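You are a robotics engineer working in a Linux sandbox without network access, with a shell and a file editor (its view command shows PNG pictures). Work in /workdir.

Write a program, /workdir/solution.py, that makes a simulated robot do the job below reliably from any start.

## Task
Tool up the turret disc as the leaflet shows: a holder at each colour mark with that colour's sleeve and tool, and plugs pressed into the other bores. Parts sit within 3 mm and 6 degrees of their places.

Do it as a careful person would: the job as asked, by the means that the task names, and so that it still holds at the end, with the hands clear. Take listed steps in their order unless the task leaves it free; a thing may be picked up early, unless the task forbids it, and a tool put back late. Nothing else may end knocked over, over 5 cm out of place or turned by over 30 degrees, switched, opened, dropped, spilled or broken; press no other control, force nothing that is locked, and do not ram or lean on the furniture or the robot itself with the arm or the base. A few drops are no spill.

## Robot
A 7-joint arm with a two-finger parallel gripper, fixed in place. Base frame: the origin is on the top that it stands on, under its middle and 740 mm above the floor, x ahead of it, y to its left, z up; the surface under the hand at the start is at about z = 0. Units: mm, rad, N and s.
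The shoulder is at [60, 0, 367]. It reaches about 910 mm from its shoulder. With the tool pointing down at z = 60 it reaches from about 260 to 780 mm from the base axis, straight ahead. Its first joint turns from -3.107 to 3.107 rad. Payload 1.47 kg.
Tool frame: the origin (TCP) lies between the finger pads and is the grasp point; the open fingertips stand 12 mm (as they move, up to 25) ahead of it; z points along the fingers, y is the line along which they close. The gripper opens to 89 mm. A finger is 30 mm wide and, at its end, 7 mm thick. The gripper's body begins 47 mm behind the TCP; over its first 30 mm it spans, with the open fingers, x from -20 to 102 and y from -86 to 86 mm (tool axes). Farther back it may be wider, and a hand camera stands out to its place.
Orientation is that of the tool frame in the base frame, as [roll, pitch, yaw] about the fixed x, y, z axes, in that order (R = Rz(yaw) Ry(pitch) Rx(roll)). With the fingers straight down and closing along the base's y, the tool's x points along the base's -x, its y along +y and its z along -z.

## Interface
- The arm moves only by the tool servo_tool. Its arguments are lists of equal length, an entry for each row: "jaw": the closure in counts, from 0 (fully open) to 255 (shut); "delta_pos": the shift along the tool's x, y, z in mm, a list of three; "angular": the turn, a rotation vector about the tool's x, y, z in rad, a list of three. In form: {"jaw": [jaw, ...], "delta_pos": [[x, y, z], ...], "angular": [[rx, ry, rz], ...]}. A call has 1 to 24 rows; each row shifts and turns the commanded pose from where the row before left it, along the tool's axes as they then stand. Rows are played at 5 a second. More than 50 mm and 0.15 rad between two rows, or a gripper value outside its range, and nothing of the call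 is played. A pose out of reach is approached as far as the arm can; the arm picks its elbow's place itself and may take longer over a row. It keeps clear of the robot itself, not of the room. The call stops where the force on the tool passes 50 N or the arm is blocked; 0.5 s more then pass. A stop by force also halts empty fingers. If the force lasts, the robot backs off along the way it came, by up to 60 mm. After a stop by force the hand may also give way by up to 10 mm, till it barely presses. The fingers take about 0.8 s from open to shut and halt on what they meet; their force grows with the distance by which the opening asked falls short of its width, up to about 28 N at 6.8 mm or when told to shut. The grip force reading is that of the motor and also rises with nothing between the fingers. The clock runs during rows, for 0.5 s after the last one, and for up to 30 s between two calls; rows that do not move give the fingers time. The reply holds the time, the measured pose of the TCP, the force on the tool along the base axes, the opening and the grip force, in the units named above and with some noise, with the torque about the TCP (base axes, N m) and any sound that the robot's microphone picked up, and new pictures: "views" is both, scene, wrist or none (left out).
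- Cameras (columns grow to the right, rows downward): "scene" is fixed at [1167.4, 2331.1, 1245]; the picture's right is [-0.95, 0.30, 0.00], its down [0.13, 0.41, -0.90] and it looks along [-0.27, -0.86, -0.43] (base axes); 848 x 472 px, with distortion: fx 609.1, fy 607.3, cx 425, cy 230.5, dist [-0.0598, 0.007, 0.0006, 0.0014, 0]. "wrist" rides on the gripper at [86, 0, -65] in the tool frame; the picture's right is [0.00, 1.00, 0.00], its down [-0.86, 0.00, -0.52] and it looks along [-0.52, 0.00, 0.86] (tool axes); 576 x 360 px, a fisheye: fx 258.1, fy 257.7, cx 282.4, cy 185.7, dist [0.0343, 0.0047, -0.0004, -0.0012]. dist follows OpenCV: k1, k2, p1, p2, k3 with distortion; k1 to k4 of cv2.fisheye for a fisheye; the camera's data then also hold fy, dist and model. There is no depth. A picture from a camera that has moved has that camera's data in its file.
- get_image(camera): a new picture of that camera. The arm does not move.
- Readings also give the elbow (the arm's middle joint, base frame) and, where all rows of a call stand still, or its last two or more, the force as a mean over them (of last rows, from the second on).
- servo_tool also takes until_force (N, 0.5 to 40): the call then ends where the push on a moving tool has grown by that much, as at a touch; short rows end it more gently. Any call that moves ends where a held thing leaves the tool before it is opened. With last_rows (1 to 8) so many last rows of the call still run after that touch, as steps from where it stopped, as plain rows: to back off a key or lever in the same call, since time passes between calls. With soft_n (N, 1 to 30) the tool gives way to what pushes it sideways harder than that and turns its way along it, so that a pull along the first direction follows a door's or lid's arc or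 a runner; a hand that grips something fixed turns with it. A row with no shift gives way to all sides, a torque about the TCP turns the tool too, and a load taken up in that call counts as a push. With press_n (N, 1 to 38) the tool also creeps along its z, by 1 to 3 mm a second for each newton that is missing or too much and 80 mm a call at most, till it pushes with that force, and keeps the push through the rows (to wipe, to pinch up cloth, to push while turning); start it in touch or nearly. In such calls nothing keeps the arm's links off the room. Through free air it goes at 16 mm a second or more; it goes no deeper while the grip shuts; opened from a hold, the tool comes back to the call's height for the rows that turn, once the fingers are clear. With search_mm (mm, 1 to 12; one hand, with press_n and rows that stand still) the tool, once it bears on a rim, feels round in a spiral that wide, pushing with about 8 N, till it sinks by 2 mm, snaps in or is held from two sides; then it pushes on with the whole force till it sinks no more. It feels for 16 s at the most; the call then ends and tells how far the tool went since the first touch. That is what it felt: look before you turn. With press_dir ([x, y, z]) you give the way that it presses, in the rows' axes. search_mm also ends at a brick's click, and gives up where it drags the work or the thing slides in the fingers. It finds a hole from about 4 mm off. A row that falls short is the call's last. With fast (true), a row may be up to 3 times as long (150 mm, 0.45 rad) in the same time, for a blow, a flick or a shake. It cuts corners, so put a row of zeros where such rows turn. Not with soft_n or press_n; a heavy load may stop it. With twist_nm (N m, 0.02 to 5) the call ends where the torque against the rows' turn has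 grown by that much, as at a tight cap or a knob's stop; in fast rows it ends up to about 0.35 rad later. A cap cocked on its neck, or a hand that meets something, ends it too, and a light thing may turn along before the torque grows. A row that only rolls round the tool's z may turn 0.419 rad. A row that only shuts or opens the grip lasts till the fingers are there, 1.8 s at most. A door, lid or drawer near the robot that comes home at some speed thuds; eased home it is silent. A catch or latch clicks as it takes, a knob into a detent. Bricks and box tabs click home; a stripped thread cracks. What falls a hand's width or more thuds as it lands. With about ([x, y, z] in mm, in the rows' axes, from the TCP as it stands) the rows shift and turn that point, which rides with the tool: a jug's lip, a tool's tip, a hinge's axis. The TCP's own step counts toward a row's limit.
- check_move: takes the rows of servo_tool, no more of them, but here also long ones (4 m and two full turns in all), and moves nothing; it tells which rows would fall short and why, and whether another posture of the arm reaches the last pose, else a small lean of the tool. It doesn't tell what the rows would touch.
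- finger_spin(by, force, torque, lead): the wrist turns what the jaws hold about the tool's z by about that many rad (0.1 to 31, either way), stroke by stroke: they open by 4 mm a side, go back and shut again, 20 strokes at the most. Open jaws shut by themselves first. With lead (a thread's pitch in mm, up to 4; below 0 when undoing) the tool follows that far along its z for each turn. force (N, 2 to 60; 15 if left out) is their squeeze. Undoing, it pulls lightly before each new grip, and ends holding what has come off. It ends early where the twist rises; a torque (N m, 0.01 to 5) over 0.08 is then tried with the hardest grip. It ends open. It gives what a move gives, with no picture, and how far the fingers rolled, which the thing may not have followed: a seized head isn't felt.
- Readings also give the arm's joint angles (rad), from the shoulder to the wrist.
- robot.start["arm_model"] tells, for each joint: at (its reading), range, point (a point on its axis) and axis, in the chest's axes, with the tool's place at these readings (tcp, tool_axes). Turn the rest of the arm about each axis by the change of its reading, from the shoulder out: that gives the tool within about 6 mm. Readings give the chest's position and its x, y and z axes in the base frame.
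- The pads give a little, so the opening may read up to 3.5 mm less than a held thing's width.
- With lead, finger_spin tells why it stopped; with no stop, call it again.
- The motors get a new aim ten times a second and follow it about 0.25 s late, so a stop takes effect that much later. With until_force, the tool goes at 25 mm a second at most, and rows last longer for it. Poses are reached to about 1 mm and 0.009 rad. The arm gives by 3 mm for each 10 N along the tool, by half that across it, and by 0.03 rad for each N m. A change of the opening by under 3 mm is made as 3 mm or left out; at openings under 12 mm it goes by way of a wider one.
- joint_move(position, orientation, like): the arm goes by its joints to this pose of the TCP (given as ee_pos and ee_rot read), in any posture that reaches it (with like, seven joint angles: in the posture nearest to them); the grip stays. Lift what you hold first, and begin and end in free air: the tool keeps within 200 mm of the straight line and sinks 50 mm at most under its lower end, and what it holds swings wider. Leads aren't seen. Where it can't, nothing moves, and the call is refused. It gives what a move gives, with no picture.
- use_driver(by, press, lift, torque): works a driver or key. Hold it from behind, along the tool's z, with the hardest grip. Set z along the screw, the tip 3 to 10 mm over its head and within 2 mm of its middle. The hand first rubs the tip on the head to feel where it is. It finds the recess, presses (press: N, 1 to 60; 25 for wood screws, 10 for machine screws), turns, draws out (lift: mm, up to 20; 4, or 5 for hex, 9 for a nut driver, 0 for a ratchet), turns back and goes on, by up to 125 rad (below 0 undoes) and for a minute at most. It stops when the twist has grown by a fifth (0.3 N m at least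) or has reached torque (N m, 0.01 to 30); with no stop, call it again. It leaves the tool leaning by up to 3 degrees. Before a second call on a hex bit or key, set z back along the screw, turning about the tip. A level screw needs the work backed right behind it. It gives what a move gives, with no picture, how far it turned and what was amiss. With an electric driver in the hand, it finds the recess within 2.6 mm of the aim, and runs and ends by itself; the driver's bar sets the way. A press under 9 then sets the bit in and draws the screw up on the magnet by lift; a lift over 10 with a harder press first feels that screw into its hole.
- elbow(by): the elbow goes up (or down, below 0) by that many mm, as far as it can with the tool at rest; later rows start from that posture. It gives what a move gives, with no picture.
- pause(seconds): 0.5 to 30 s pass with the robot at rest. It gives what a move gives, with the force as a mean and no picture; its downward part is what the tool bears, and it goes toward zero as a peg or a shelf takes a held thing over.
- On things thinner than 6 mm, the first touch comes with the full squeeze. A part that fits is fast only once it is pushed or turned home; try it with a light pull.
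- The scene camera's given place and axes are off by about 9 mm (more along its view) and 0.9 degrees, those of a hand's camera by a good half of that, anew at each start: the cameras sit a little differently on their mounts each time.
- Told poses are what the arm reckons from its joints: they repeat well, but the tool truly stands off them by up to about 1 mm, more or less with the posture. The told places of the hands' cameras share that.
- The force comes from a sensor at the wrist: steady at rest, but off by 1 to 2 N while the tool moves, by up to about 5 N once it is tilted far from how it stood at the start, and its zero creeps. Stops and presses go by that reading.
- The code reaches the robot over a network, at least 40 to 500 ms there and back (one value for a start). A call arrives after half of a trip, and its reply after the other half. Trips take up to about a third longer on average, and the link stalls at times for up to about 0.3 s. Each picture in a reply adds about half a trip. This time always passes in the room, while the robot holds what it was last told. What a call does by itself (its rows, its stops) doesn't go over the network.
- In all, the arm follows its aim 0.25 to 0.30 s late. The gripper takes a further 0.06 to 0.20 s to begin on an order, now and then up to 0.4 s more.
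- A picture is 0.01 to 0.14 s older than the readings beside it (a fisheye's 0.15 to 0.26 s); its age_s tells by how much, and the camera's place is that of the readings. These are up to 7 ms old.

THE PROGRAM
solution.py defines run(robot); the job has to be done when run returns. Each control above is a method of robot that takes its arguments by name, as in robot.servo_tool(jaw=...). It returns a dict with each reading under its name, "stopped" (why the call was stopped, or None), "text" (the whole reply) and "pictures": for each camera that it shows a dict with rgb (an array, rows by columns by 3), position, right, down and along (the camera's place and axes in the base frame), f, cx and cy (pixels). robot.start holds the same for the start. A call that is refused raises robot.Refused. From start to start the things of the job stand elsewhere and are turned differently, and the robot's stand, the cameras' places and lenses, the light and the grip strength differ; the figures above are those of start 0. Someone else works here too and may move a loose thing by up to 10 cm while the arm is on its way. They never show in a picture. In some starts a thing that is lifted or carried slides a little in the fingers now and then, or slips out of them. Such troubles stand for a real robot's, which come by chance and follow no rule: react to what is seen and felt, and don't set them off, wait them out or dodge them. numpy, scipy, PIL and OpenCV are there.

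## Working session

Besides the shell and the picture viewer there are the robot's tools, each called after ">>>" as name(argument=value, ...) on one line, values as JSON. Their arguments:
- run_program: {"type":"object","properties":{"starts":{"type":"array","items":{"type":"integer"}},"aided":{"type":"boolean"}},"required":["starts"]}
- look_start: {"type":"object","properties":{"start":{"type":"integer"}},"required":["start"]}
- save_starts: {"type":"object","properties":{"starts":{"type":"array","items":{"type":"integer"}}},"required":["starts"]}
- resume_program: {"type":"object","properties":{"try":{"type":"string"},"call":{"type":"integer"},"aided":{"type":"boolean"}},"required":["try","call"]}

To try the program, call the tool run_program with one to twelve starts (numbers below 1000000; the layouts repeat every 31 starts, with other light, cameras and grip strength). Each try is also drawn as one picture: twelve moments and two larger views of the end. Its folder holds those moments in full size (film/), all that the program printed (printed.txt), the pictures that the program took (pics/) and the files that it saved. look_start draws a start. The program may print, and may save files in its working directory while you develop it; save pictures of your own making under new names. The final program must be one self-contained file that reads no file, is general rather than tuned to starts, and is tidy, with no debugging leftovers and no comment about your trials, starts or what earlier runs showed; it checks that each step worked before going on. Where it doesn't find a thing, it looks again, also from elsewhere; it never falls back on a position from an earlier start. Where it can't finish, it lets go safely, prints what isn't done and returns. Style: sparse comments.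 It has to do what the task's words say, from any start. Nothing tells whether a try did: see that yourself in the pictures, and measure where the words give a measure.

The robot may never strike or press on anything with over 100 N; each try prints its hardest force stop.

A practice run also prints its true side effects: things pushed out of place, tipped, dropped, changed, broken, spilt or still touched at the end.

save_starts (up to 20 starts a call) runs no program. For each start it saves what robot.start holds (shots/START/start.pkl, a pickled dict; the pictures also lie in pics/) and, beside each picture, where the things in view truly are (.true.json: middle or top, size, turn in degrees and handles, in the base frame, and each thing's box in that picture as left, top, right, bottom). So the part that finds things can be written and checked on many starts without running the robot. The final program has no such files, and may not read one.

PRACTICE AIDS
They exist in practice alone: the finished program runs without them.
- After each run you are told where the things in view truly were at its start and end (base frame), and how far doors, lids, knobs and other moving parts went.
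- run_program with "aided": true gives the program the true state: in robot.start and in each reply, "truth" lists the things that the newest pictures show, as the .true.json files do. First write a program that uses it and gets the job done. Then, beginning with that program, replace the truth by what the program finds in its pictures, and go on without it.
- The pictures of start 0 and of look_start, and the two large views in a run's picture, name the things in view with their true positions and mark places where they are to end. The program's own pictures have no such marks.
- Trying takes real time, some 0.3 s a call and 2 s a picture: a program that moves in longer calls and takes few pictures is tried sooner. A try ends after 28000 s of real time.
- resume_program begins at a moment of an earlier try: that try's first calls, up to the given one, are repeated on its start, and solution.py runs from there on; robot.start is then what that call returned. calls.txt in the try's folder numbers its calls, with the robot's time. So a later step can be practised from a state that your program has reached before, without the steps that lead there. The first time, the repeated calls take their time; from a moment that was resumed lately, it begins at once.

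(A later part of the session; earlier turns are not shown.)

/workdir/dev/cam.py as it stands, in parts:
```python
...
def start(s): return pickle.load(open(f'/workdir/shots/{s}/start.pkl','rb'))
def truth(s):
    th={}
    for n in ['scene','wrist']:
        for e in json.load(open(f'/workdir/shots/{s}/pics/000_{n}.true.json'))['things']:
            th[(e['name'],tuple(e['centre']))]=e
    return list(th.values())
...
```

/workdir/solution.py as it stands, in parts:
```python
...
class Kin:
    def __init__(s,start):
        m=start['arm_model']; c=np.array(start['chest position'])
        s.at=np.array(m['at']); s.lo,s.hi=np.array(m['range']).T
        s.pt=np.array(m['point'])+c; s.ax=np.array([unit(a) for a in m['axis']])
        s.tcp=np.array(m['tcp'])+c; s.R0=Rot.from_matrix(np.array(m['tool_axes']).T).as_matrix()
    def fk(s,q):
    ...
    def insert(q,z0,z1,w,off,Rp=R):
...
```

View /workdir/dev/v.png

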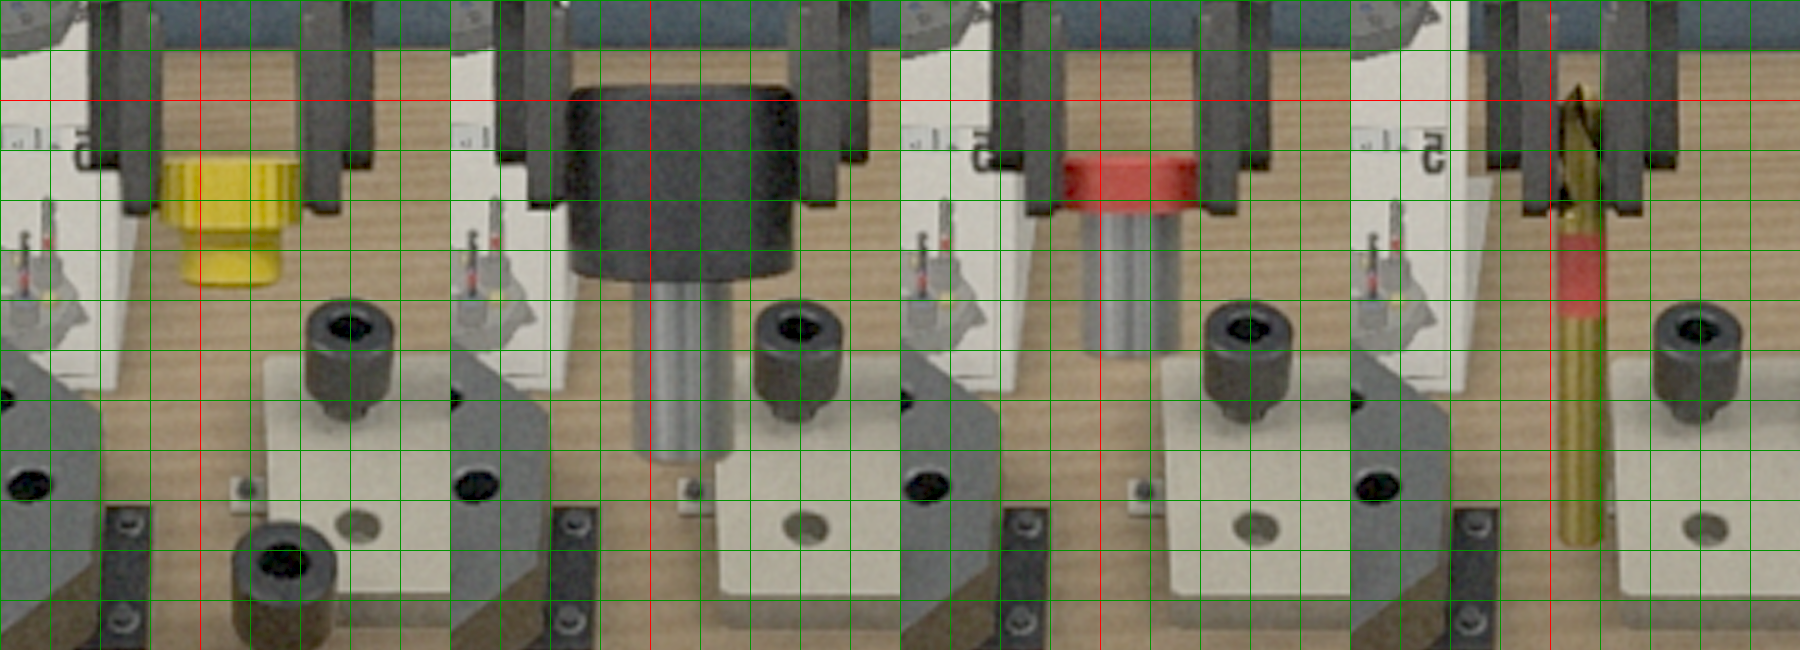

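View /workdir/dev/w.png

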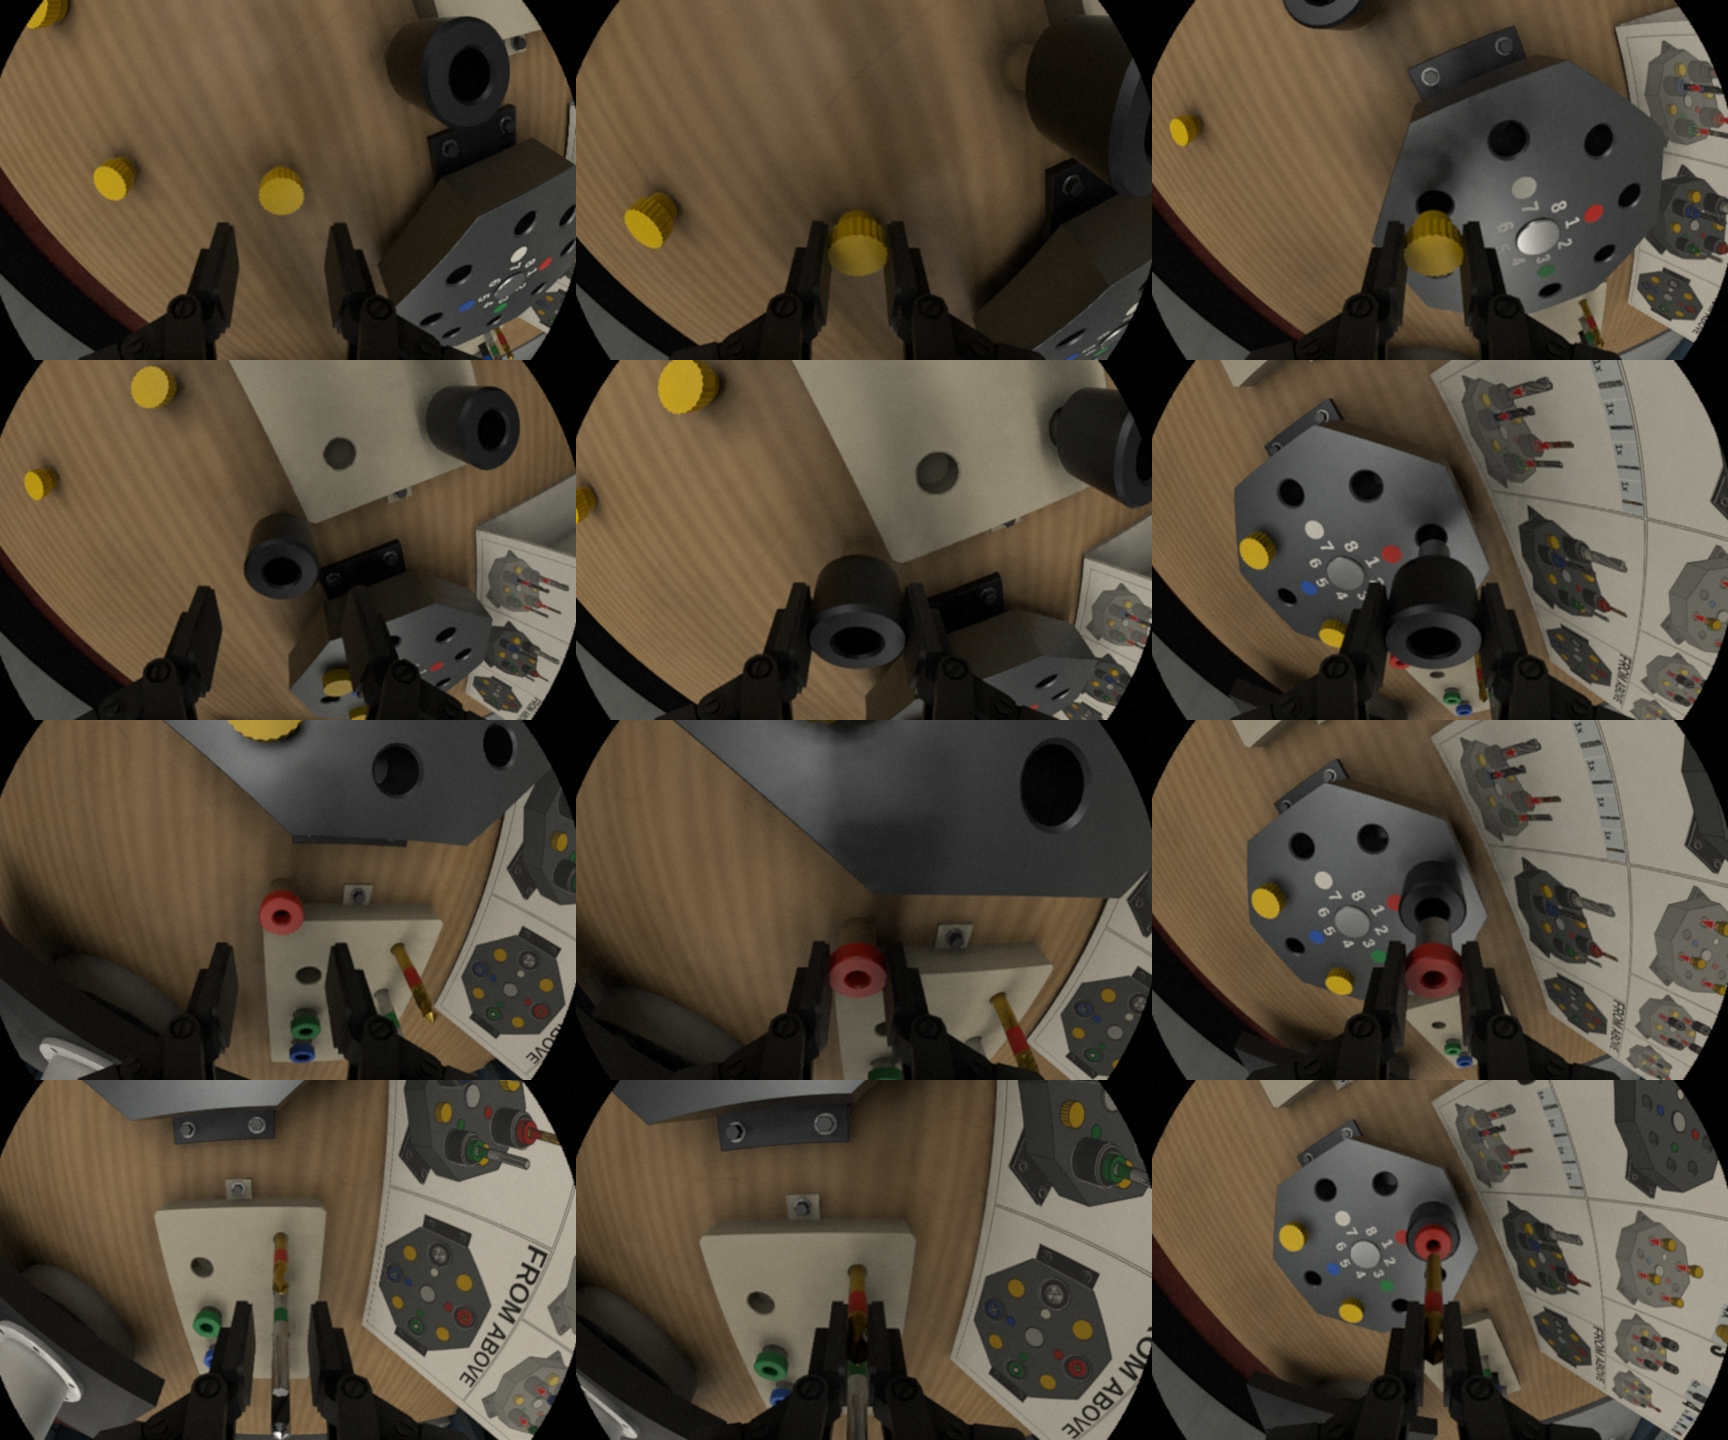

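```bash
cd /workdir
mkdir -p src; cat > src/a_model.py <<'E'
"""Tools up the turret disc in the leaflet's order: plugs, holders, sleeves, tools."""
from dataclasses import dataclass, field
from functools import lru_cache

import cv2
import numpy as np
from scipy.ndimage import gaussian_filter1d
from scipy.optimize import least_squares
from scipy.spatial.transform import Rotation

UP = np.array([0.0, 0.0, 1.0])


class Trouble(Exception):
    pass


# ---------------------------------------------------------------- geometry

def unit(v):
    v = np.asarray(v, float)
    return v / np.maximum(np.linalg.norm(v, axis=-1, keepdims=True), 1e-9)


def heading(angle):
    angle = np.asarray(angle, float)
    return np.stack([np.cos(angle), np.sin(angle), np.zeros_like(angle)], -1)


def wrap(angle):
    return (angle + np.pi) % (2 * np.pi) - np.pi


def turn(vector):
    return Rotation.from_rotvec(vector).as_matrix()


def turn_of(matrix):
    return Rotation.from_matrix(matrix).as_rotvec()


def angle_between(a, b):
    return np.arccos(np.clip(np.dot(a, b), -1, 1))


def frame_about(axis):
    x = unit(np.cross(UP, axis)) if abs(axis[2]) < 0.9 else unit(np.cross([0, 1, 0], axis))
    return np.column_stack([x, np.cross(axis, x), axis])


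def hand_down(yaw, lean=0.0):
    x = heading(yaw)
    return np.column_stack([x, np.cross(-UP, x), -UP]) @ turn([0, lean, 0])


class Solid:
    """A box, or a cylinder about its third axis."""

    def __init__(self, centre, axes, half, round_=False, margin=0.0):
        self.centre, self.axes = np.asarray(centre, float), np.asarray(axes, float)
        self.half, self.round, self.margin = np.asarray(half, float), round_, margin
        self.extent = np.abs(self.axes) @ self.half + margin

    def distance(self, points):
        q = (points - self.centre) @ self.axes
        if self.round:
            d = np.stack([np.hypot(q[..., 0], q[..., 1]) - self.half[0], np.abs(q[..., 2]) - self.half[2]])
        else:
            d = np.moveaxis(np.abs(q) - self.half, -1, 0)
        return np.sqrt((np.maximum(d, 0) ** 2).sum(0)) + np.minimum(d.max(0), 0) - self.margin

    def hides(self, points, eye, inset=1.5):
        o, half = (eye - self.centre) @ self.axes, self.half - inset
        d = (points - eye) @ self.axes + 1e-9
        t0, t1 = (-half - o) / d, (half - o) / d
        near, far = np.minimum(t0, t1).max(-1), np.maximum(t0, t1).min(-1)
        if self.round:
            a, b = (d[..., :2] ** 2).sum(-1), d[..., :2] @ o[:2]
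            root = np.sqrt(np.maximum(b * b - a * (o[:2] @ o[:2] - half[0] ** 2), 0))
            near, far = np.maximum(near, (-b - root) / a), np.minimum(far, (-b + root) / a)
        return np.maximum(near, 0) < np.minimum(far, 1)


def block(x, y, yaw, half_x, half_y, z0, z1, margin=0.0):
    return Solid([x, y, (z0 + z1) / 2], turn(yaw * UP), [half_x, half_y, (z1 - z0) / 2], margin=margin)


def rod(foot, axis, s0, s1, radius, margin=0.0):
    centre = np.asarray(foot, float) + axis * (s0 + s1) / 2
    return Solid(centre, frame_about(axis), [radius, radius, (s1 - s0) / 2], True, margin)


def clearance(points, solids, cap=30.0, radius=0.0):
    """Least distance, up to cap, from each set of points (n, m, 3) to the solids."""
    flat = points.reshape(-1, 3)
    columns = np.ascontiguousarray(flat.T)
    low, high = columns.min(1), columns.max(1)
    radius = np.broadcast_to(radius, points.shape[:2]).ravel()
    reach = cap + radius.max()
    best = np.full(len(flat), cap)
    for solid in solids:
        lo, hi = solid.centre - solid.extent - reach, solid.centre + solid.extent + reach
        if (hi < low).any() or (lo > high).any():
            continue
        near = np.flatnonzero((columns[2] < hi[2]) & (columns[0] > lo[0]) & (columns[0] < hi[0])
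                              & (columns[1] > lo[1]) & (columns[1] < hi[1]))
        best[near] = np.minimum(best[near], solid.distance(flat[near]) - radius[near])
    return best.reshape(points.shape[:2]).min(1)


# ---------------------------------------------------------------- parts and fixtures

@dataclass(frozen=True)
class Kind:
    name: str
    group: str
    colour: str
    sections: tuple     # (from, to, radius) along the axis, starting at the foot
    painted: tuple      # the stretch that bears the colour
    grip: tuple         # the stretch that the pads may hold
    bore: float
    mouth_z: float
    seat_z: float

    @property
    def length(self):
        return self.sections[-1][1]

    @property
    def radius(self):
        return self.sections[-1][2]

    @property
    def middle(self):
        return sum(self.painted) / 2


def sleeve_kind(colour, bore):
    return Kind(colour + ' sleeve', 'sleeve', colour, ((0, 28, 10), (28, 38, 14)), (28, 38), (28, 38), bore, 102, 74)


def tool_kind(name, colour, length, radius, mouth_z):
    return Kind(name, 'tool', colour, ((0, length, radius),), (46, 62), (48, length - 5), 0, mouth_z, 72)


PLUG = Kind('blanking plug', 'plug', 'yellow', ((0, 12, 10), (12, 24, 14)), (0, 24), (12, 24), 0, 66, 54)
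HOLDER = Kind('tool holder', 'holder', 'black', ((0, 36, 10), (36, 72, 22)), (36, 72), (38, 70), 11, 66, 30)
SLEEVES = (sleeve_kind('blue', 8.7), sleeve_kind('green', 6.7), sleeve_kind('red', 5.7))
TOOLS = (tool_kind('core drill', 'white', 110, 10, 102), tool_kind('twist drill', 'blue', 125, 8, 112),
         tool_kind('reamer', 'green', 120, 6, 112), tool_kind('spot drill', 'red', 89, 5, 112))

DISC_TOP, DISC_FLAT, BORE_CIRCLE, MARK_CIRCLE = 66.0, 103.5, 74.0, 42.7
RACK_TOP, RACK_FLOOR = 26.0, 6.0
HOLDER_RACK, TOOL_RACK = (80.0, 75.0), (110.0, 70.0)
TOOL_HOLES = {'core drill': (82.5, 35), 'twist drill': (27.5, 35), 'reamer': (-27.5, 35), 'spot drill': (-82.5, 35)}
LEAFLET_HALF, LEAFLET_HEIGHT, LEAFLET_SLOPE = 210.0, 297.0, np.radians(63)


@dataclass(eq=False)
class Part:
    kind: Kind
    foot: np.ndarray
    axis: np.ndarray = field(default_factory=UP.copy)
    score: float = 0.0

    def at(self, s):
        return self.foot + s * self.axis

    @property
    def head(self):
        return self.at(self.kind.middle)

    @property
    def upright(self):
        return self.axis[2] > 0.96

    def moved(self, shift, rotation):
        return Part(self.kind, rotation @ self.foot + shift, rotation @ self.axis, self.score)

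    def solids(self, margin=0.0):
        return [rod(self.foot, self.axis, *section, margin) for section in self.kind.sections]

    def points(self):
        ring = heading(np.arange(12) * np.pi / 6) @ frame_about(self.axis).T
        return np.concatenate([self.at(s) + r * ring for s0, s1, r in self.kind.sections
                               for s in np.linspace(s0, s1, int((s1 - s0) / 9) + 2)])


def disc_solids(x, y, yaw):
    side = DISC_FLAT * np.tan(np.pi / 8)
    body = [block(x, y, yaw + k * np.pi / 4, DISC_FLAT, side, 0, DISC_TOP) for k in range(4)]
    bolts = [rod([x, y, 0] + turn(yaw * UP) @ [a, b, 0], UP, 0, 13, 7) for a in (-27, 27) for b in (-123, 123)]
    return body + [block(x, y, yaw, 40, 139, 0, 8)] + bolts


def rack_solids(x, y, yaw, half):
    tabs = block(x, y, yaw, half[0] + 20, 11, 0, 4)
    bolts = [rod([x, y, 0] + side * (half[0] + 10) * heading(yaw), UP, 0, 8, 5) for side in (-1, 1)]
    return [block(x, y, yaw, *half, 0, RACK_TOP), tabs] + bolts


def leaflet_axes(yaw):
    """Across the face, up its slope, and out of it; yaw points from the lower edge to the back."""
    slope = heading(yaw) * np.cos(LEAFLET_SLOPE) + UP * np.sin(LEAFLET_SLOPE)
    across = heading(yaw - np.pi / 2)
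    return np.column_stack([across, slope, np.cross(across, slope)])


def leaflet_solids(x, y, yaw):
    axes, edge = leaflet_axes(yaw), np.array([x, y, 0])
    face = Solid(edge + axes @ [0, LEAFLET_HEIGHT / 2, -3], axes, [LEAFLET_HALF, LEAFLET_HEIGHT / 2, 3], margin=6)
    props = [block(*(edge + heading(yaw) * (front + 195) / 2)[:2], yaw, (195 - front) / 2, LEAFLET_HALF, 0, top, 4)
             for front, top in ((50, 95), (100, 190))]
    return [face] + props


BENCH = block(0, 0, 0, 3000, 3000, -100, 0)
STAND = [block(0, 42.5, 0, 139, 173.5, 74, 100, 3), rod([20, 0, 0], UP, 0, 12, 140), rod([20, 0, 0], UP, 0, 80, 110),
         rod([-105, 165, 0], UP, 100, 900, 45)]
COLUMN = [rod([60, 0, 0], UP, 100, 112, 64, 3), rod([60, 0, 0], UP, 100, 420, 50, 3), block(0, 0, 0, 45, 25, 100, 150)]


# ---------------------------------------------------------------- hand and arm

def tip_reach(width):
    return np.sqrt(55 ** 2 - (width / 2 - 9) ** 2) - 29.9


def hand_pieces(width):
    """The hand as pieces of two four-cornered ends each, in the tool frame."""
    def slab(x0, x1, y0, y1, z):
        return [(x0, y0, z), (x1, y0, z), (x1, y1, z), (x0, y1, z)]

    def link(a, b, half_x, half):
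        side = unit([a[1] - b[1], b[0] - a[0]]) * half
        return [[(x, *(np.array(end) + s * side)) for x, s in ((-half_x, -1), (half_x, -1), (half_x, 1), (-half_x, 1))]
                for end in (a, b)]

    d, t = width / 2, tip_reach(width)
    swing = 0.701 - np.arcsin((d - 9) / 55)
    elbow = (35 + 47 * np.cos(swing) - 18 * np.sin(swing), -91 + 47 * np.sin(swing) + 18 * np.cos(swing))
    finger = [[slab(-15, 15, d, d + 7, t), slab(-15, 15, d, d + 7, t - 42)],
              [slab(-11, 11, d + 7, d + 15, t - 10), slab(-11, 11, d + 7, d + 15, t - 42)],
              [slab(-14, 14, d + 4, d + 19, t - 41), slab(-14, 14, d + 4, d + 19, t - 54)],
              link((d + 11, t - 48), (20, -76), 14, 6), link((d + 13, t - 46), elbow, 6, 7), link(elbow, (35, -91), 6, 7)]
    camera = ((91, -100), (109, -87.5), (96, -67), (77, -80))
    bracket = ((34, -129), (88, -96), (82, -86), (30, -119))
    body = [[slab(-24, 24, -40, 40, -47), slab(-37, 37, -25, 25, -148)],
            [slab(-20, 20, -54, 54, -47), slab(-27, 27, -49, 49, -148)],
            [slab(-57, -28, -16, 16, -84), slab(-57, -28, -16, 16, -122)],
            [[(x, y, z) for x, z in camera] for y in (-12.5, 12.5)],
            [[(x, y, z) for x, z in bracket] for y in (-5, 5)]]
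    finger = np.array(finger, float)
    return np.concatenate([finger, finger * [1, -1, 1], np.array(body, float)])


def surface_points(piece, spacing):
    near, far = piece
    faces = [near, far] + [[near[k], near[k - 1], far[k - 1], far[k]] for k in range(4)]
    points = []
    for a, b, c, d in faces:
        u = np.linspace(0, 1, int(np.linalg.norm(b - a) / spacing) + 2)[:, None, None]
        v = np.linspace(0, 1, int(np.linalg.norm(d - a) / spacing) + 2)[None, :, None]
        points.append(((a * (1 - u) + b * u) * (1 - v) + (d * (1 - u) + c * u) * v).reshape(-1, 3))
    return np.unique(np.concatenate(points).round(2), axis=0)


@lru_cache(None)
def hand_points(width, spacing):
    return np.concatenate([surface_points(piece, spacing) for piece in hand_pieces(width)])


def placed(points, positions, rotations):
    return points @ np.swapaxes(rotations, -1, -2) + positions[..., None, :]


class Kinematics:
    def __init__(self, start):
        model, chest = start['arm_model'], np.array(start['chest position'])
        self.zero = np.array(model['at'])
        self.low, self.high = np.array(model['range']).T
        self.points, self.axes = np.array(model['point']) + chest, unit(model['axis'])
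        self.tcp = np.array(model['tcp']) + chest
        self.tool = Rotation.from_matrix(np.array(model['tool_axes']).T).as_matrix()
        self.cross = np.cross(np.eye(3), self.axes[:, None])

    def forward(self, q):
        R, shift, points, axes = np.tile(np.eye(3), (len(q), 1, 1)), 0.0, [], []
        for k, K in enumerate(self.cross):
            points.append(R @ self.points[k] + shift)
            axes.append(R @ self.axes[k])
            a = (q[:, k] - self.zero[k])[:, None, None]
            R = R @ (np.eye(3) + np.sin(a) * K + (1 - np.cos(a)) * (K @ K))
            shift = points[-1] - R @ self.points[k]
        return R @ self.tcp + shift, R @ self.tool, np.stack(points, 1), np.stack(axes, 1)

    def inverse(self, position, rotation, q, steps=40, relax=0.1):
        """Joint angles near q for the poses; relax draws them off the limits and the elbow upward."""
        q = np.array(q, float)
        for step in range(steps):
            tcp, R, points, axes = self.forward(q)
            error = np.hstack([(position - tcp) / 300, turn_of(rotation @ np.swapaxes(R, 1, 2))])
            Jt = np.concatenate([np.cross(axes, tcp[:, None] - points) / 300, axes], 2)
            J = np.swapaxes(Jt, 1, 2)
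            drift = np.maximum(self.low + 0.4 - q, 0) - np.maximum(q - self.high + 0.4, 0)
            drift = (3 * drift - q * [0, 0, 1, 0, 0, 0, 0]) * (relax if step < steps - 8 else 0)
            rest = error[..., None] - J @ drift[..., None]
            move = (Jt @ np.linalg.solve(J @ Jt + 1e-4 * np.eye(6), rest))[..., 0] + drift
            move *= np.minimum(1, 0.4 / (np.abs(move).max(1, keepdims=True) + 1e-9))
            q = np.clip(q + move, self.low + 0.04, self.high - 0.04)
        return q, np.linalg.norm(error, axis=1) < 0.002

    def seeds(self, position, rotation):
        """First guesses, (n, k, 7): the plain posture, elbow to either side, wrist turned over."""
        bearing = np.arctan2(position[:, 1], position[:, 0] - self.points[0, 0])
        shapes = np.array([[0, 0, 0, 2.2, 0, 1.0, 0], [0.9, -0.6, -0.9, 2.5, -0.6, 1.0, 0], [-0.9, -0.6, 0.9, 2.5, 0.6, 1.0, 0],
                           [0.3, -0.3, -0.3, 2.7, 2.6, -0.5, 0], [-0.3, -0.3, 0.3, 2.7, -2.6, -0.5, 0]])
        q = np.tile(shapes, (len(position), 1, 1))
        q[..., 0] = np.clip(q[..., 0] + bearing[:, None], self.low[0], self.high[0])
        R = self.forward(q.reshape(-1, 7))[1].reshape(len(q), -1, 3, 3)
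        relative = np.swapaxes(R, 2, 3) @ rotation[:, None]
        q[..., 6] = np.arctan2(relative[..., 1, 0] - relative[..., 0, 1], relative[..., 0, 0] + relative[..., 1, 1])
        return q

    def strain(self, q):
        near_limit = np.maximum(0.45 - np.minimum(q - self.low, self.high - q), 0)
        return 0.6 * np.abs(q[:, 2]) + 0.3 * np.abs(q[:, 4]) + 0.12 * q[:, 6] ** 2 + 4 * near_limit.sum(1)

    def balls(self, q):
        """Balls that cover the arm from the elbow to the hand, and their radii."""
        tcp, R, points, axes = self.forward(q)
        elbow, wrist, side = points[:, 3], points[:, 5], axes[:, 5]
        bend = wrist - 250 * axes[:, 4]
        centres = [elbow, bend, (2 * bend + wrist) / 3, (bend + 2 * wrist) / 3, wrist, wrist + 40 * side,
                   wrist - 40 * side, points[:, 6], tcp - 215 * R[..., 2], tcp - 175 * R[..., 2]]
        return np.stack(centres, 1), np.array([85, 60, 55, 55, 50, 48, 48, 48, 45, 48.0])
E
cat > src/b_plan.py <<'E'


# ---------------------------------------------------------------- planning

@dataclass
class Grasp:
    held: Part          # in the tool frame
    lean: float
    cost: float


@dataclass
class Reach:
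    """A pose of the hand at a part, with the straight way out and the posture for it."""
    position: np.ndarray
    rotation: np.ndarray
    out: np.ndarray
    joints: np.ndarray
    cost: float
    room: float


def pad_overlap(held):
    kind = held.kind
    s = np.arange(kind.grip[0] + 0.25, kind.grip[1], 0.5)
    x, _, z = held.at(s[:, None]).T
    tip = tip_reach(2 * kind.radius)
    return 0.5 * np.count_nonzero((np.abs(x) < 14) & (z < tip - 1) & (z > tip - 38))


@lru_cache(None)
def grasps_for(kind):
    tip, (g0, g1) = tip_reach(2 * kind.radius), kind.grip
    wanted = min(g1 - g0 - 3, 22)
    if kind.group == 'tool':
        spots = [(s, depth) for s in (g1 - 14, max(g0 + 15, 0.6 * kind.length)) for depth in (3.5, 6, 12)]
    else:
        spots = [((g0 + g1) / 2, depth) for depth in ((7, 12, 17) if kind.group == 'holder' else (3.5, 6, 9))]
    grasps = []
    for lean in np.radians([0, 8, -8, 15, -15, 22, -22, 30, -30, 37, -37, 45, -45, 53, -53, 60, -60, 75, -75, 90, -90]):
        axis = np.array([np.sin(lean), 0, -np.cos(lean)])
        for s, depth in spots:
            for x in (0, 5, -5, 9, -9):
                held = Part(kind, np.array([x, 0, tip - depth]) - s * axis, axis)
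                overlap, points = pad_overlap(held), held.points()
                if overlap < 0.55 * wanted or (points[np.abs(points[:, 0]) < 32, 2] < -42).any():
                    continue
                cost = 3.5 * abs(lean) + (x / 8) ** 2 + 4 * max(0, 1 - overlap / wanted) + 0.12 * shortfall(held)
                grasps.append(Grasp(held, lean, cost))
    return sorted(grasps, key=lambda g: g.cost)


def shortfall(held):
    """How far short of its seat a held part is when the fingers come down on the mouth."""
    kind = held.kind
    corners = np.array([[x, 0, tip_reach(2 * kind.radius)] for x in (-15, 15)])
    return max(0.0, kind.mouth_z - kind.seat_z + 1.0 - ((corners - held.foot) @ held.axis).min())


def hand_poses(held, part, rolls):
    """The poses of the hand that put a held part where part is, rolled about its axis."""
    inner = np.column_stack([np.cross([0, 1, 0], held.axis), [0, 1, 0], held.axis])
    R = frame_about(part.axis) @ turn(np.outer(rolls, UP)) @ inner.T
    return part.foot - R @ held.foot, R


def crowding(room):
    return 12 * np.maximum(0, 1 - room / 9) ** 2 + 0.03 * np.maximum(0, 25 - room)


class Planner:
    def __init__(self, kinematics):
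        self.kin = kinematics

    def arm_room(self, q, solids):
        centres, radii = self.kin.balls(q)
        own = clearance(centres[:, 3:], COLUMN, radius=radii[3:] - 12)
        return np.minimum(clearance(centres, solids + STAND + [BENCH], radius=radii), own)

    def postures(self, positions, rotations, solids):
        """The easiest clear posture for each pose and its cost, which is infinite where there is none."""
        seeds = self.kin.seeds(positions, rotations)
        n, k = seeds.shape[:2]
        q, ok = self.kin.inverse(positions.repeat(k, 0), rotations.repeat(k, 0), seeds.reshape(-1, 7))
        room = self.arm_room(q, solids)
        cost = np.where(ok & (room > 3), self.kin.strain(q) + 0.3 * crowding(room), np.inf).reshape(n, k)
        return q.reshape(n, k, 7)[np.arange(n), cost.argmin(1)], cost.min(1)

    def hand_room(self, positions, rotations, width, solids, held=None, spacing=6):
        points = hand_points(int(round(width)), spacing)
        if held is not None:
            points = np.concatenate([points, held.points()])
        return clearance(placed(points, positions, rotations), solids + STAND + COLUMN)

    def way_out(self, position, rotation, width, solids, held, lift):
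        """The clearest straight way out in the plane of the fingers, empty and with the part lifted first."""
        side = unit(np.cross(rotation[:, 1], UP))
        back = np.arctan2(-rotation[:, 2] @ side, -rotation[2, 2])
        best = (-np.inf, None, 0)
        steps = np.array([7, 14, 22, 32, 44, 58])[:, None]
        R = np.tile(rotation, (len(steps), 1, 1))
        for slant in dict.fromkeys(np.round([0, 0.5 * back, back, 1.6 * back, 0.35, -0.35], 1)):
            out = np.cos(slant) * UP + np.sin(slant) * side
            room = self.hand_room(position + steps * out, R, width, solids).min()
            if lift:
                raised = position + lift * UP + (steps - 7) * out
                loaded = self.hand_room(raised, R, 2 * held.kind.radius, solids).min()
                carried = clearance(placed(held.points(), raised, R), solids + STAND).min() + 2
                room = min(room, loaded, carried)
            if room - 2 * abs(slant) > best[0]:
                best = (room - 2 * abs(slant), out, room)
            if room > 9:
                break
        return best[1], best[2]

    def reach(self, held, part, width, solids, lift=0.0, budget=np.inf, extra=None, support=()):
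        """The best way to have the hand at a part, or None. It may come very near the supporting solids."""
        if part.upright or part.axis[2] < -0.96:
            rolls = np.radians(np.arange(0, 360, 7.5))
        else:
            rolls = np.array([0, np.pi])
        positions, R = hand_poses(held, part, rolls)
        keep = R[:, 2, 2] < 0.15
        positions, R = positions[keep], R[keep]
        for spacing in (16, 5):
            if not len(R):
                return None
            room = self.hand_room(positions, R, width, solids, spacing=spacing)
            low = clearance(placed(hand_points(int(round(width)), 16), positions, R), [BENCH, *support])
            room = np.minimum(room, np.where(low > 0.7, 3 * low + 4, 0))
            keep = (room > 1) & (crowding(room) < budget)
            positions, R, room = positions[keep], R[keep], room[keep]
        if not len(R):
            return None
        joints, strain = self.postures(positions, R, solids)
        strain = strain + (extra(positions, R, joints) if extra else 0)
        best = None
        for k in np.argsort(strain + crowding(room))[:8]:
            if strain[k] + crowding(room[k]) >= budget:
                break
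            out, free = self.way_out(positions[k], R[k], width, solids, held, lift)
            free = min(free, room[k])
            cost = strain[k] + crowding(free)
            above = positions[k] + lift * UP + 55 * out
            if free > 1 and cost < budget and self.kin.inverse(above, R[k], joints[k][None], 15, 0)[1][0]:
                best, budget = Reach(positions[k], R[k], out, joints[k], cost, free), cost
        return best
E
cat > dev/layout.py <<'E'
import sys; sys.path.insert(0,'/workdir/dev')
import cam, numpy as np
def load_src(*names):
    import types
    m=types.ModuleType('sol'); sys.modules['sol']=m
    exec(compile(''.join(open(f'/workdir/src/{n}.py').read() for n in names),'sol','exec'),m.__dict__); return m
def layout(s):
    th=cam.truth(s)
    r=[t for t in th if t['name']=='reamer'][0]
    yaw=np.radians(r['yaw']); ex=np.array([np.cos(yaw),np.sin(yaw),0]); u=-ex; v=np.array([-ex[1],ex[0],0])
    D=np.array(r['centre'])*[1,1,0]+257.5*u-45*v
    return th,D,u,v,yaw
E
cat > dev/feas.py <<'E'
from layout import *
import time
S=load_src('a_model','b_plan'); globals().update({k:v for k,v in vars(S).items() if not k.startswith('__')})
K={k.name:k for k in (PLUG,HOLDER)+SLEEVES+TOOLS}
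for s in map(int,sys.argv[1:]):
    th,D,u,v,yaw=layout(s); pl=Planner(Kinematics(cam.start(s)))
    parts=[Part(K[t['name']],np.array([*t['centre'][:2],t['foot_top_z'][0]])) for t in th if t['name'] in K and not t['tilt']]
    for nm,uu in (('blue sleeve',-340),('green sleeve',-285)):
        if not any(t['name']==nm for t in th): parts.append(Part(K[nm],D+uu*u-25*v+6*UP))
    fix=disc_solids(*D[:2],yaw+np.pi/2)+rack_solids(*(D-285*u+10*v)[:2],yaw,TOOL_RACK)+rack_solids(*(D+260*u+50*v)[:2],yaw,HOLDER_RACK)
    for t in th:
        if t['name']=='leaflet':
            ly=np.radians(t['yaw'])+np.pi/2; fix+=leaflet_solids(*(np.array(t['centre'])-96*heading(ly))[:2],ly)
    for p in parts:
        if p.kind.group=='sleeve' and np.hypot(p.foot[0]-60,p.foot[1])>260 or p.kind.group=='tool' and np.hypot(p.foot[0]-60,p.foot[1])>240: continue
        if p.kind.group in('plug','holder') and np.hypot(p.foot[0]-60,p.foot[1])<760: continue
        t0=time.time()
        sol=fix+[x for q in parts if q is not p and not(p.kind.group=='tool' and q.kind.group!='tool') for x in q.solids(0.5)]
        best=None; bc=30
        for g in grasps_for(p.kind):
            if g.cost>=bc-0.5: break
            r=pl.reach(g.held,p,2*p.kind.radius+10,sol,23 if p.foot[2]==6 else 8,bc-g.cost)
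            if r: best=(g,r); bc=g.cost+r.cost
        if best:
            g,r=best; print(s,p.kind.name,p.foot.round(),'lean %.0f'%np.degrees(g.lean),'x %.0f'%g.held.head[0],'yaw %.0f'%np.degrees(np.arctan2(r.rotation[1,0],r.rotation[0,0])),'room %.1f cost %.1f'%(r.room,bc),r.joints.round(2),r.out.round(2),'%.0fs'%(time.time()-t0),flush=True)
        else: print(s,p.kind.name,p.foot.round(),'NONE','%.0fs'%(time.time()-t0),flush=True)
E
cd dev; export OMP_NUM_THREADS=1; (timeout 550 python3 feas.py 25 3 > f1.txt &  timeout 550 python3 feas.py 23 2 0 > f2.txt; wait); cat f1.txt f2.txt
```

```text
25 red sleeve [190.  92.   0.] lean 8 x 0 yaw 165 room 24.2 cost 1.9 [ 0.34  0.35 -0.06  2.73 -2.67 -0.21  0.08] [0. 0. 1.] 1s
25 spot drill [ 255. -117.    6.] lean 8 x -1 yaw 38 room 5.0 cost 4.4 [-0.9   0.26  0.02  2.65 -2.6  -0.26  1.08] [0. 0. 1.] 83s
25 green sleeve [ 147. -126.    6.] NONE 4s
25 reamer [ 216. -156.    6.] lean 8 x -3 yaw -105 room 5.0 cost 4.4 [-0.43  0.19 -0.01  2.7   2.59 -0.26 -1.22] [0. 0. 1.] 54s
25 blue sleeve [ 108. -165.    6.] lean 8 x -5 yaw 90 room 5.0 cost 5.5 [-1.2   0.36 -0.26  2.66 -2.75 -0.29 -0.26] [0. 0. 1.] 2s
25 twist drill [ 177. -195.    6.] lean -22 x 8 yaw -52 room 5.0 cost 4.5 [-1.01  0.06  0.    2.74 -0.05  0.72 -0.04] [0. 0. 1.] 30s
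3 tool holder [ 791. -237.    0.] lean 15 x 0 yaw -15 room 30.0 cost 0.9 [-0.32  1.27  0.    0.86  0.02  0.75 -0.07] [0. 0. 1.] 1s
3 green sleeve [  65. -193.    6.] lean 8 x 0 yaw 45 room 5.0 cost 5.0 [-1.66  0.38 -0.14  2.61 -2.71 -0.3   0.14] [0. 0. 1.] 3s
3 blue sleeve [  10. -193.    6.] lean -8 x 0 yaw -105 room 5.0 cost 5.0 [-1.82  0.07 -0.    3.04  0.01  0.17  0.  ] [0. 0. 1.] 3s
23 green sleeve [ -90. -182.    6.] lean 0 x 0 yaw -105 room 5.0 cost 4.3 [-2.26  0.13  0.    3.03  0.   -0.02 -0.43] [0. 0. 1.] 2s
23 blue sleeve [-129. -144.    6.] lean 0 x -9 yaw -105 room 1.1 cost 12.5 [-2.47  0.14  0.    3.01  0.   -0.   -0.64] [-0.1  -0.38  0.92] 2s
2 tool holder [ 800. -181.    6.] lean 8 x 5 yaw -15 room 5.0 cost 3.9 [-0.24  1.46 -0.    0.45 -0.    1.09  0.02] [0. 0. 1.] 14s
2 green sleeve [ 215. -143.    6.] lean 8 x 0 yaw -128 room 5.0 cost 4.4 [-0.33  0.34 -0.02  2.68  2.49 -0.21 -0.62] [0. 0. 1.] 4s
2 tool holder [ 775. -396.    0.] lean 30 x 0 yaw -30 room 30.0 cost 1.8 [-0.5   1.34 -0.    0.86 -0.02  0.42  0.03] [0. 0. 1.] 3s
2 blue sleeve [ 160. -143.    6.] lean 8 x 0 yaw 172 room 4.6 cost 5.4 [-0.79  0.35  0.12  2.67  2.7  -0.27 -0.11] [0. 0. 1.] 2s
2 core drill [ 132. -213.    6.] lean 8 x -2 yaw -7 room 5.0 cost 4.4 [-1.6   0.23  0.02  2.68 -2.58 -0.26  1.15] [0. 0. 1.] 32s
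2 blanking plug [858. -89.   0.] lean 22 x -2 yaw 7 room 15.0 cost 2.4 [-0.14  1.52  0.02  0.52  0.12  0.73 -0.35] [0. 0. 1.] 2s
0 green sleeve [ 218. -126.    6.] lean 8 x 0 yaw -142 room 5.0 cost 4.7 [-0.34  0.36 -0.    2.64  2.66 -0.25 -0.52] [0. 0. 1.] 4s
0 blue sleeve [ 179. -165.    6.] lean -8 x 0 yaw -52 room 5.0 cost 4.9 [-0.95  0.08  0.    3.03 -0.03  0.17 -0.01] [0. 0. 1.] 4s
```

```bash
cd /workdir; cat src/a_model.py src/b_plan.py > solution.py; cat >> solution.py <<'E'
def run(robot):
    kin=Kinematics(robot.start); pl=Planner(kin)
    def jm(p,R,q=None):
        p=np.array(p,float)
        if q is None:
            q,c=pl.postures(p[None],R[None],[]); q=q[0]
        else: q=kin.inverse(p,R,np.array([q]))[0][0]
        o=robot.joint_move(position=p.tolist(),orientation=Rotation.from_matrix(R).as_euler('xyz').tolist(),like=q.tolist())
        print('jm',p,q.round(2),np.round(o['joint angles'],2),o['stopped']); return o
    def probe(o,via,d,tag,w=40):
        p=np.array(o['ee_pos']); R=Rotation.from_euler('xyz',o['ee_rot']).as_matrix(); j=int((88.8-w)/.348)
        d=np.array(d,float); via=np.array(via,float)
        rows=[R.T@(via-p)]+[R.T@d]*23
        t=robot.check_move(jaw=[j]*24,delta_pos=[r.tolist() for r in rows],angular=[[0,0,0]]*24)['text']
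        import re
        m=re.search(r'\(row (\d+): (.*?); short by ([\d.]+)',t)
        if m:
            k=int(m[1]); e=via+(k-1)*d-unit(d)*float(m[3])
            print(tag,'stops at',e.round(1),'row',k,m[2],m[3],'model room',clearance(placed(hand_points(w,3),e[None],R[None]),[Solid(s.centre,s.axes,s.half,s.round) for s in STAND[:1]+COLUMN],cap=60.).round(1))
        else: print(tag,t)
    robot.servo_tool(jaw=[140]*4,delta_pos=[[0,0,0]]*4,angular=[[0,0,0]]*4,views='none')
    jm((300,-200,350),hand_down(-0.7))
    o=jm((-100,-220,200),hand_down(-np.pi/2))
    probe(o,(-100,-185,75),(0,2,0),'ymin z75')
    probe(o,(-100,-185,100),(0,2,0),'ymin z100')
    probe(o,(-100,-185,50),(0,2,0),'ymin z50')
    probe(o,(-100,-185,35),(0,2,0),'ymin z35')
    probe(o,(-110,-110,165),(0,0,-2),'top')
    o=jm((-200,-130,200),hand_down(-np.pi*.999))
    probe(o,(-190,-80,75),(2,0,0),'xmin z75')
    o=jm((0,-300,300),hand_down(-np.pi/2))
    o=jm((280,0,250),hand_down(0))
    o=jm((220,180,200),hand_down(0))
    probe(o,(195,190,75),(-2,0,0),'xmax z75')
    probe(o,(195,190,100),(-2,0,0),'xmax z100')
    o=jm((80,290,200),hand_down(np.pi/2))
    probe(o,(80,270,75),(0,-2,0),'ymax z75')
    o=jm((280,0,250),hand_down(0,-0.5))
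    o=jm((200,0,150),hand_down(0,-0.5))
    probe(o,(185,0,60),(-2,0,0),'lean xmax z60')
    probe(o,(165,0,35),(-2,0,0),'lean xmax z35')
    o=jm((300,0,250),hand_down(np.pi),[0.3,-0.3,-0.3,2.7,2.6,-0.5,0])
    probe(o,(245,0,150),(-2,0,0),'camera vs column')
    probe(o,(280,0,25),(-2,0,0),'camera vs plate')
    print(hand_down(0,-0.5))
E
```

```text
(no output)
```

>>> run_program(starts=[24], aided=true)

```text
start 24: the program ran to its end; ended at 28 s after 24 calls; force stops 0; side effects: none; picture: runs/009_start24/film.png
truly, at the start (base frame, mm): tool holder middle [700.0, -231.0, 42.0], turned 180.0 degrees; red sleeve middle [170.0, -193.0, 25.0], turned 180.0 degrees; spot drill middle [197.0, -263.0, 51.0], turned 180.0 degrees; tool holder middle [620.0, -231.0, 42.0], turned 180.0 degrees; green sleeve middle [115.0, -193.0, 25.0], turned 180.0 degrees; reamer middle [142.0, -263.0, 66.0], turned 180.0 degrees; tool holder middle [700.0, -306.0, 42.0], turned 180.0 degrees; twist drill middle [87.0, -263.0, 69.0], turned 180.0 degrees; tool holder middle [620.0, -306.0, 42.0], turned 180.0 degrees; core drill middle [32.0, -263.0, 61.0], turned 180.0 degrees; blanking plug middle [723.0, -10.0, 12.0], turned 37.0 degrees; blanking plug middle [581.0, -135.0, 12.0], turned 99.0 degrees; blanking plug middle [664.0, -99.0, 12.0], turned -38.0 degrees; blanking plug middle [524.0, -128.0, 12.0], turned 18.0 degrees
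truly, at the end (base frame, mm): tool holder middle [700.0, -231.0, 42.0], turned 180.0 degrees; red sleeve middle [170.0, -193.0, 25.0], turned 180.0 degrees; spot drill middle [197.0, -263.0, 51.0], turned 180.0 degrees; tool holder middle [620.0, -231.0, 42.0], turned 180.0 degrees; green sleeve middle [115.0, -193.0, 25.0], turned 180.0 degrees; reamer middle [142.0, -263.0, 66.0], turned 180.0 degrees; tool holder middle [700.0, -306.0, 42.0], turned 180.0 degrees; blue sleeve middle [60.0, -193.0, 25.0], turned 180.0 degrees; twist drill middle [87.0, -263.0, 69.0], turned 180.0 degrees; tool holder middle [620.0, -306.0, 42.0], turned 180.0 degrees; core drill middle [32.0, -263.0, 61.0], turned 180.0 degrees; blanking plug middle [723.0, -10.0, 12.0], turned 37.0 degrees; blanking plug middle [524.0, -128.0, 12.0], turned 18.0 degrees
48 -0.18  1.23  0.17] None
jm [-100. -220.  200.] [-2.2  -0.48  0.    2.9   0.    0.73 -0.63] [-2.15 -0.48 -0.05  2.9  -0.04  0.73 -0.6 ] None
ymin z75 stops at [-100. -146.   75.] row 22 the arm would meet the robot's body 3.0 model room [-0.]
ymin z100 stops at [-100. -146.  100.] row 23 the arm would meet the robot's body 5.0 model room [-0.1]
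ymin z50 stops at [-100. -150.   50.] row 20 the arm would meet the robot's body 3.0 model room [-3.]
ymin z35 stops at [-100. -153.   35.] row 19 the arm would meet the robot's body 4.0 model room [-3.5]
top stops at [-110. -110.  128.] row 22 the arm would meet the robot's body 5.0 model room [4.]
jm [-200. -130.  200.] [-2.41 -0.42 -0.3   2.84 -0.18  0.72  0.6 ] [-2.38 -0.42 -0.33  2.84 -0.2   0.72  0.61] None
xmin z75 stops at [-152.  -80.   75.] row 22 the arm would meet the robot's body 4.0 model room [-2.]
jm [   0. -300.  300.] [-1.77 -0.55  0.    2.62  0.    1.07 -0.2 ] [-1.72 -0.55 -0.04  2.62 -0.03  1.06 -0.17] None
jm [280.   0. 250.] [ 0.   -0.89  0.    2.96  0.    1.07  0.  ] [ 0.   -0.89  0.    2.96  0.    1.07  0.  ] None
jm [220. 180. 200.] [ 0.84 -0.64  0.    2.99  0.    0.79  0.84] [ 0.82 -0.64  0.03  3.    0.02  0.78  0.84] None
xmax z75 stops at [155. 190.  75.] row 23 the arm would meet the robot's body 4.0 model room [0.8]
xmax z100 stops at [154. 190. 100.] row 24 the arm would meet the robot's body 5.0 model room [-0.1]
jm [ 80. 290. 200.] [ 1.5  -0.4   0.    2.84  0.    0.71 -0.07] [ 1.48 -0.4   0.03  2.84  0.02  0.7  -0.08] None
ymax z75 stops at [ 80. 233.  75.] row 22 the arm would meet the robot's body 5.0 model room [1.9]
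jm [280.   0. 250.] [ 0.   -0.32  0.    2.58  0.    1.38  0.  ] [ 0.   -0.32 -0.    2.58  0.    1.38 -0.  ] None
jm [200.   0. 150.] [ 0.   -0.33  0.    2.95  0.    1.02  0.  ] [ 0.   -0.33 -0.    2.95 -0.    1.02 -0.  ] None
lean xmax z60 stops at [152.   0.  60.] row 19 the arm would meet the robot's body 3.0 model room [3.2]
lean xmax z35 stops at [154.   0.  35.] row 8 the arm would meet the robot's body 3.0 model room [16.4]
jm [300.   0. 250.] [ 0.46 -0.17 -0.41  2.44  3.01 -0.85  0.11] [ 0.51 -0.18 -0.45  2.44  3.04 -0.85  0.13] None
camera vs column stops at [237.   0. 150.] row 7 the arm would meet the robot's body 4.0 model room [17.8]
camera vs plate stops at [250.   0.  25.] row 18 the arm would meet the robot's body 4.0 model room [8.2]
[[ 0.87758256  0.         -0.47942554]
 [ 0.         -1.          0.        ]
 [-0.47942554  0.         -0.87758256]]
```

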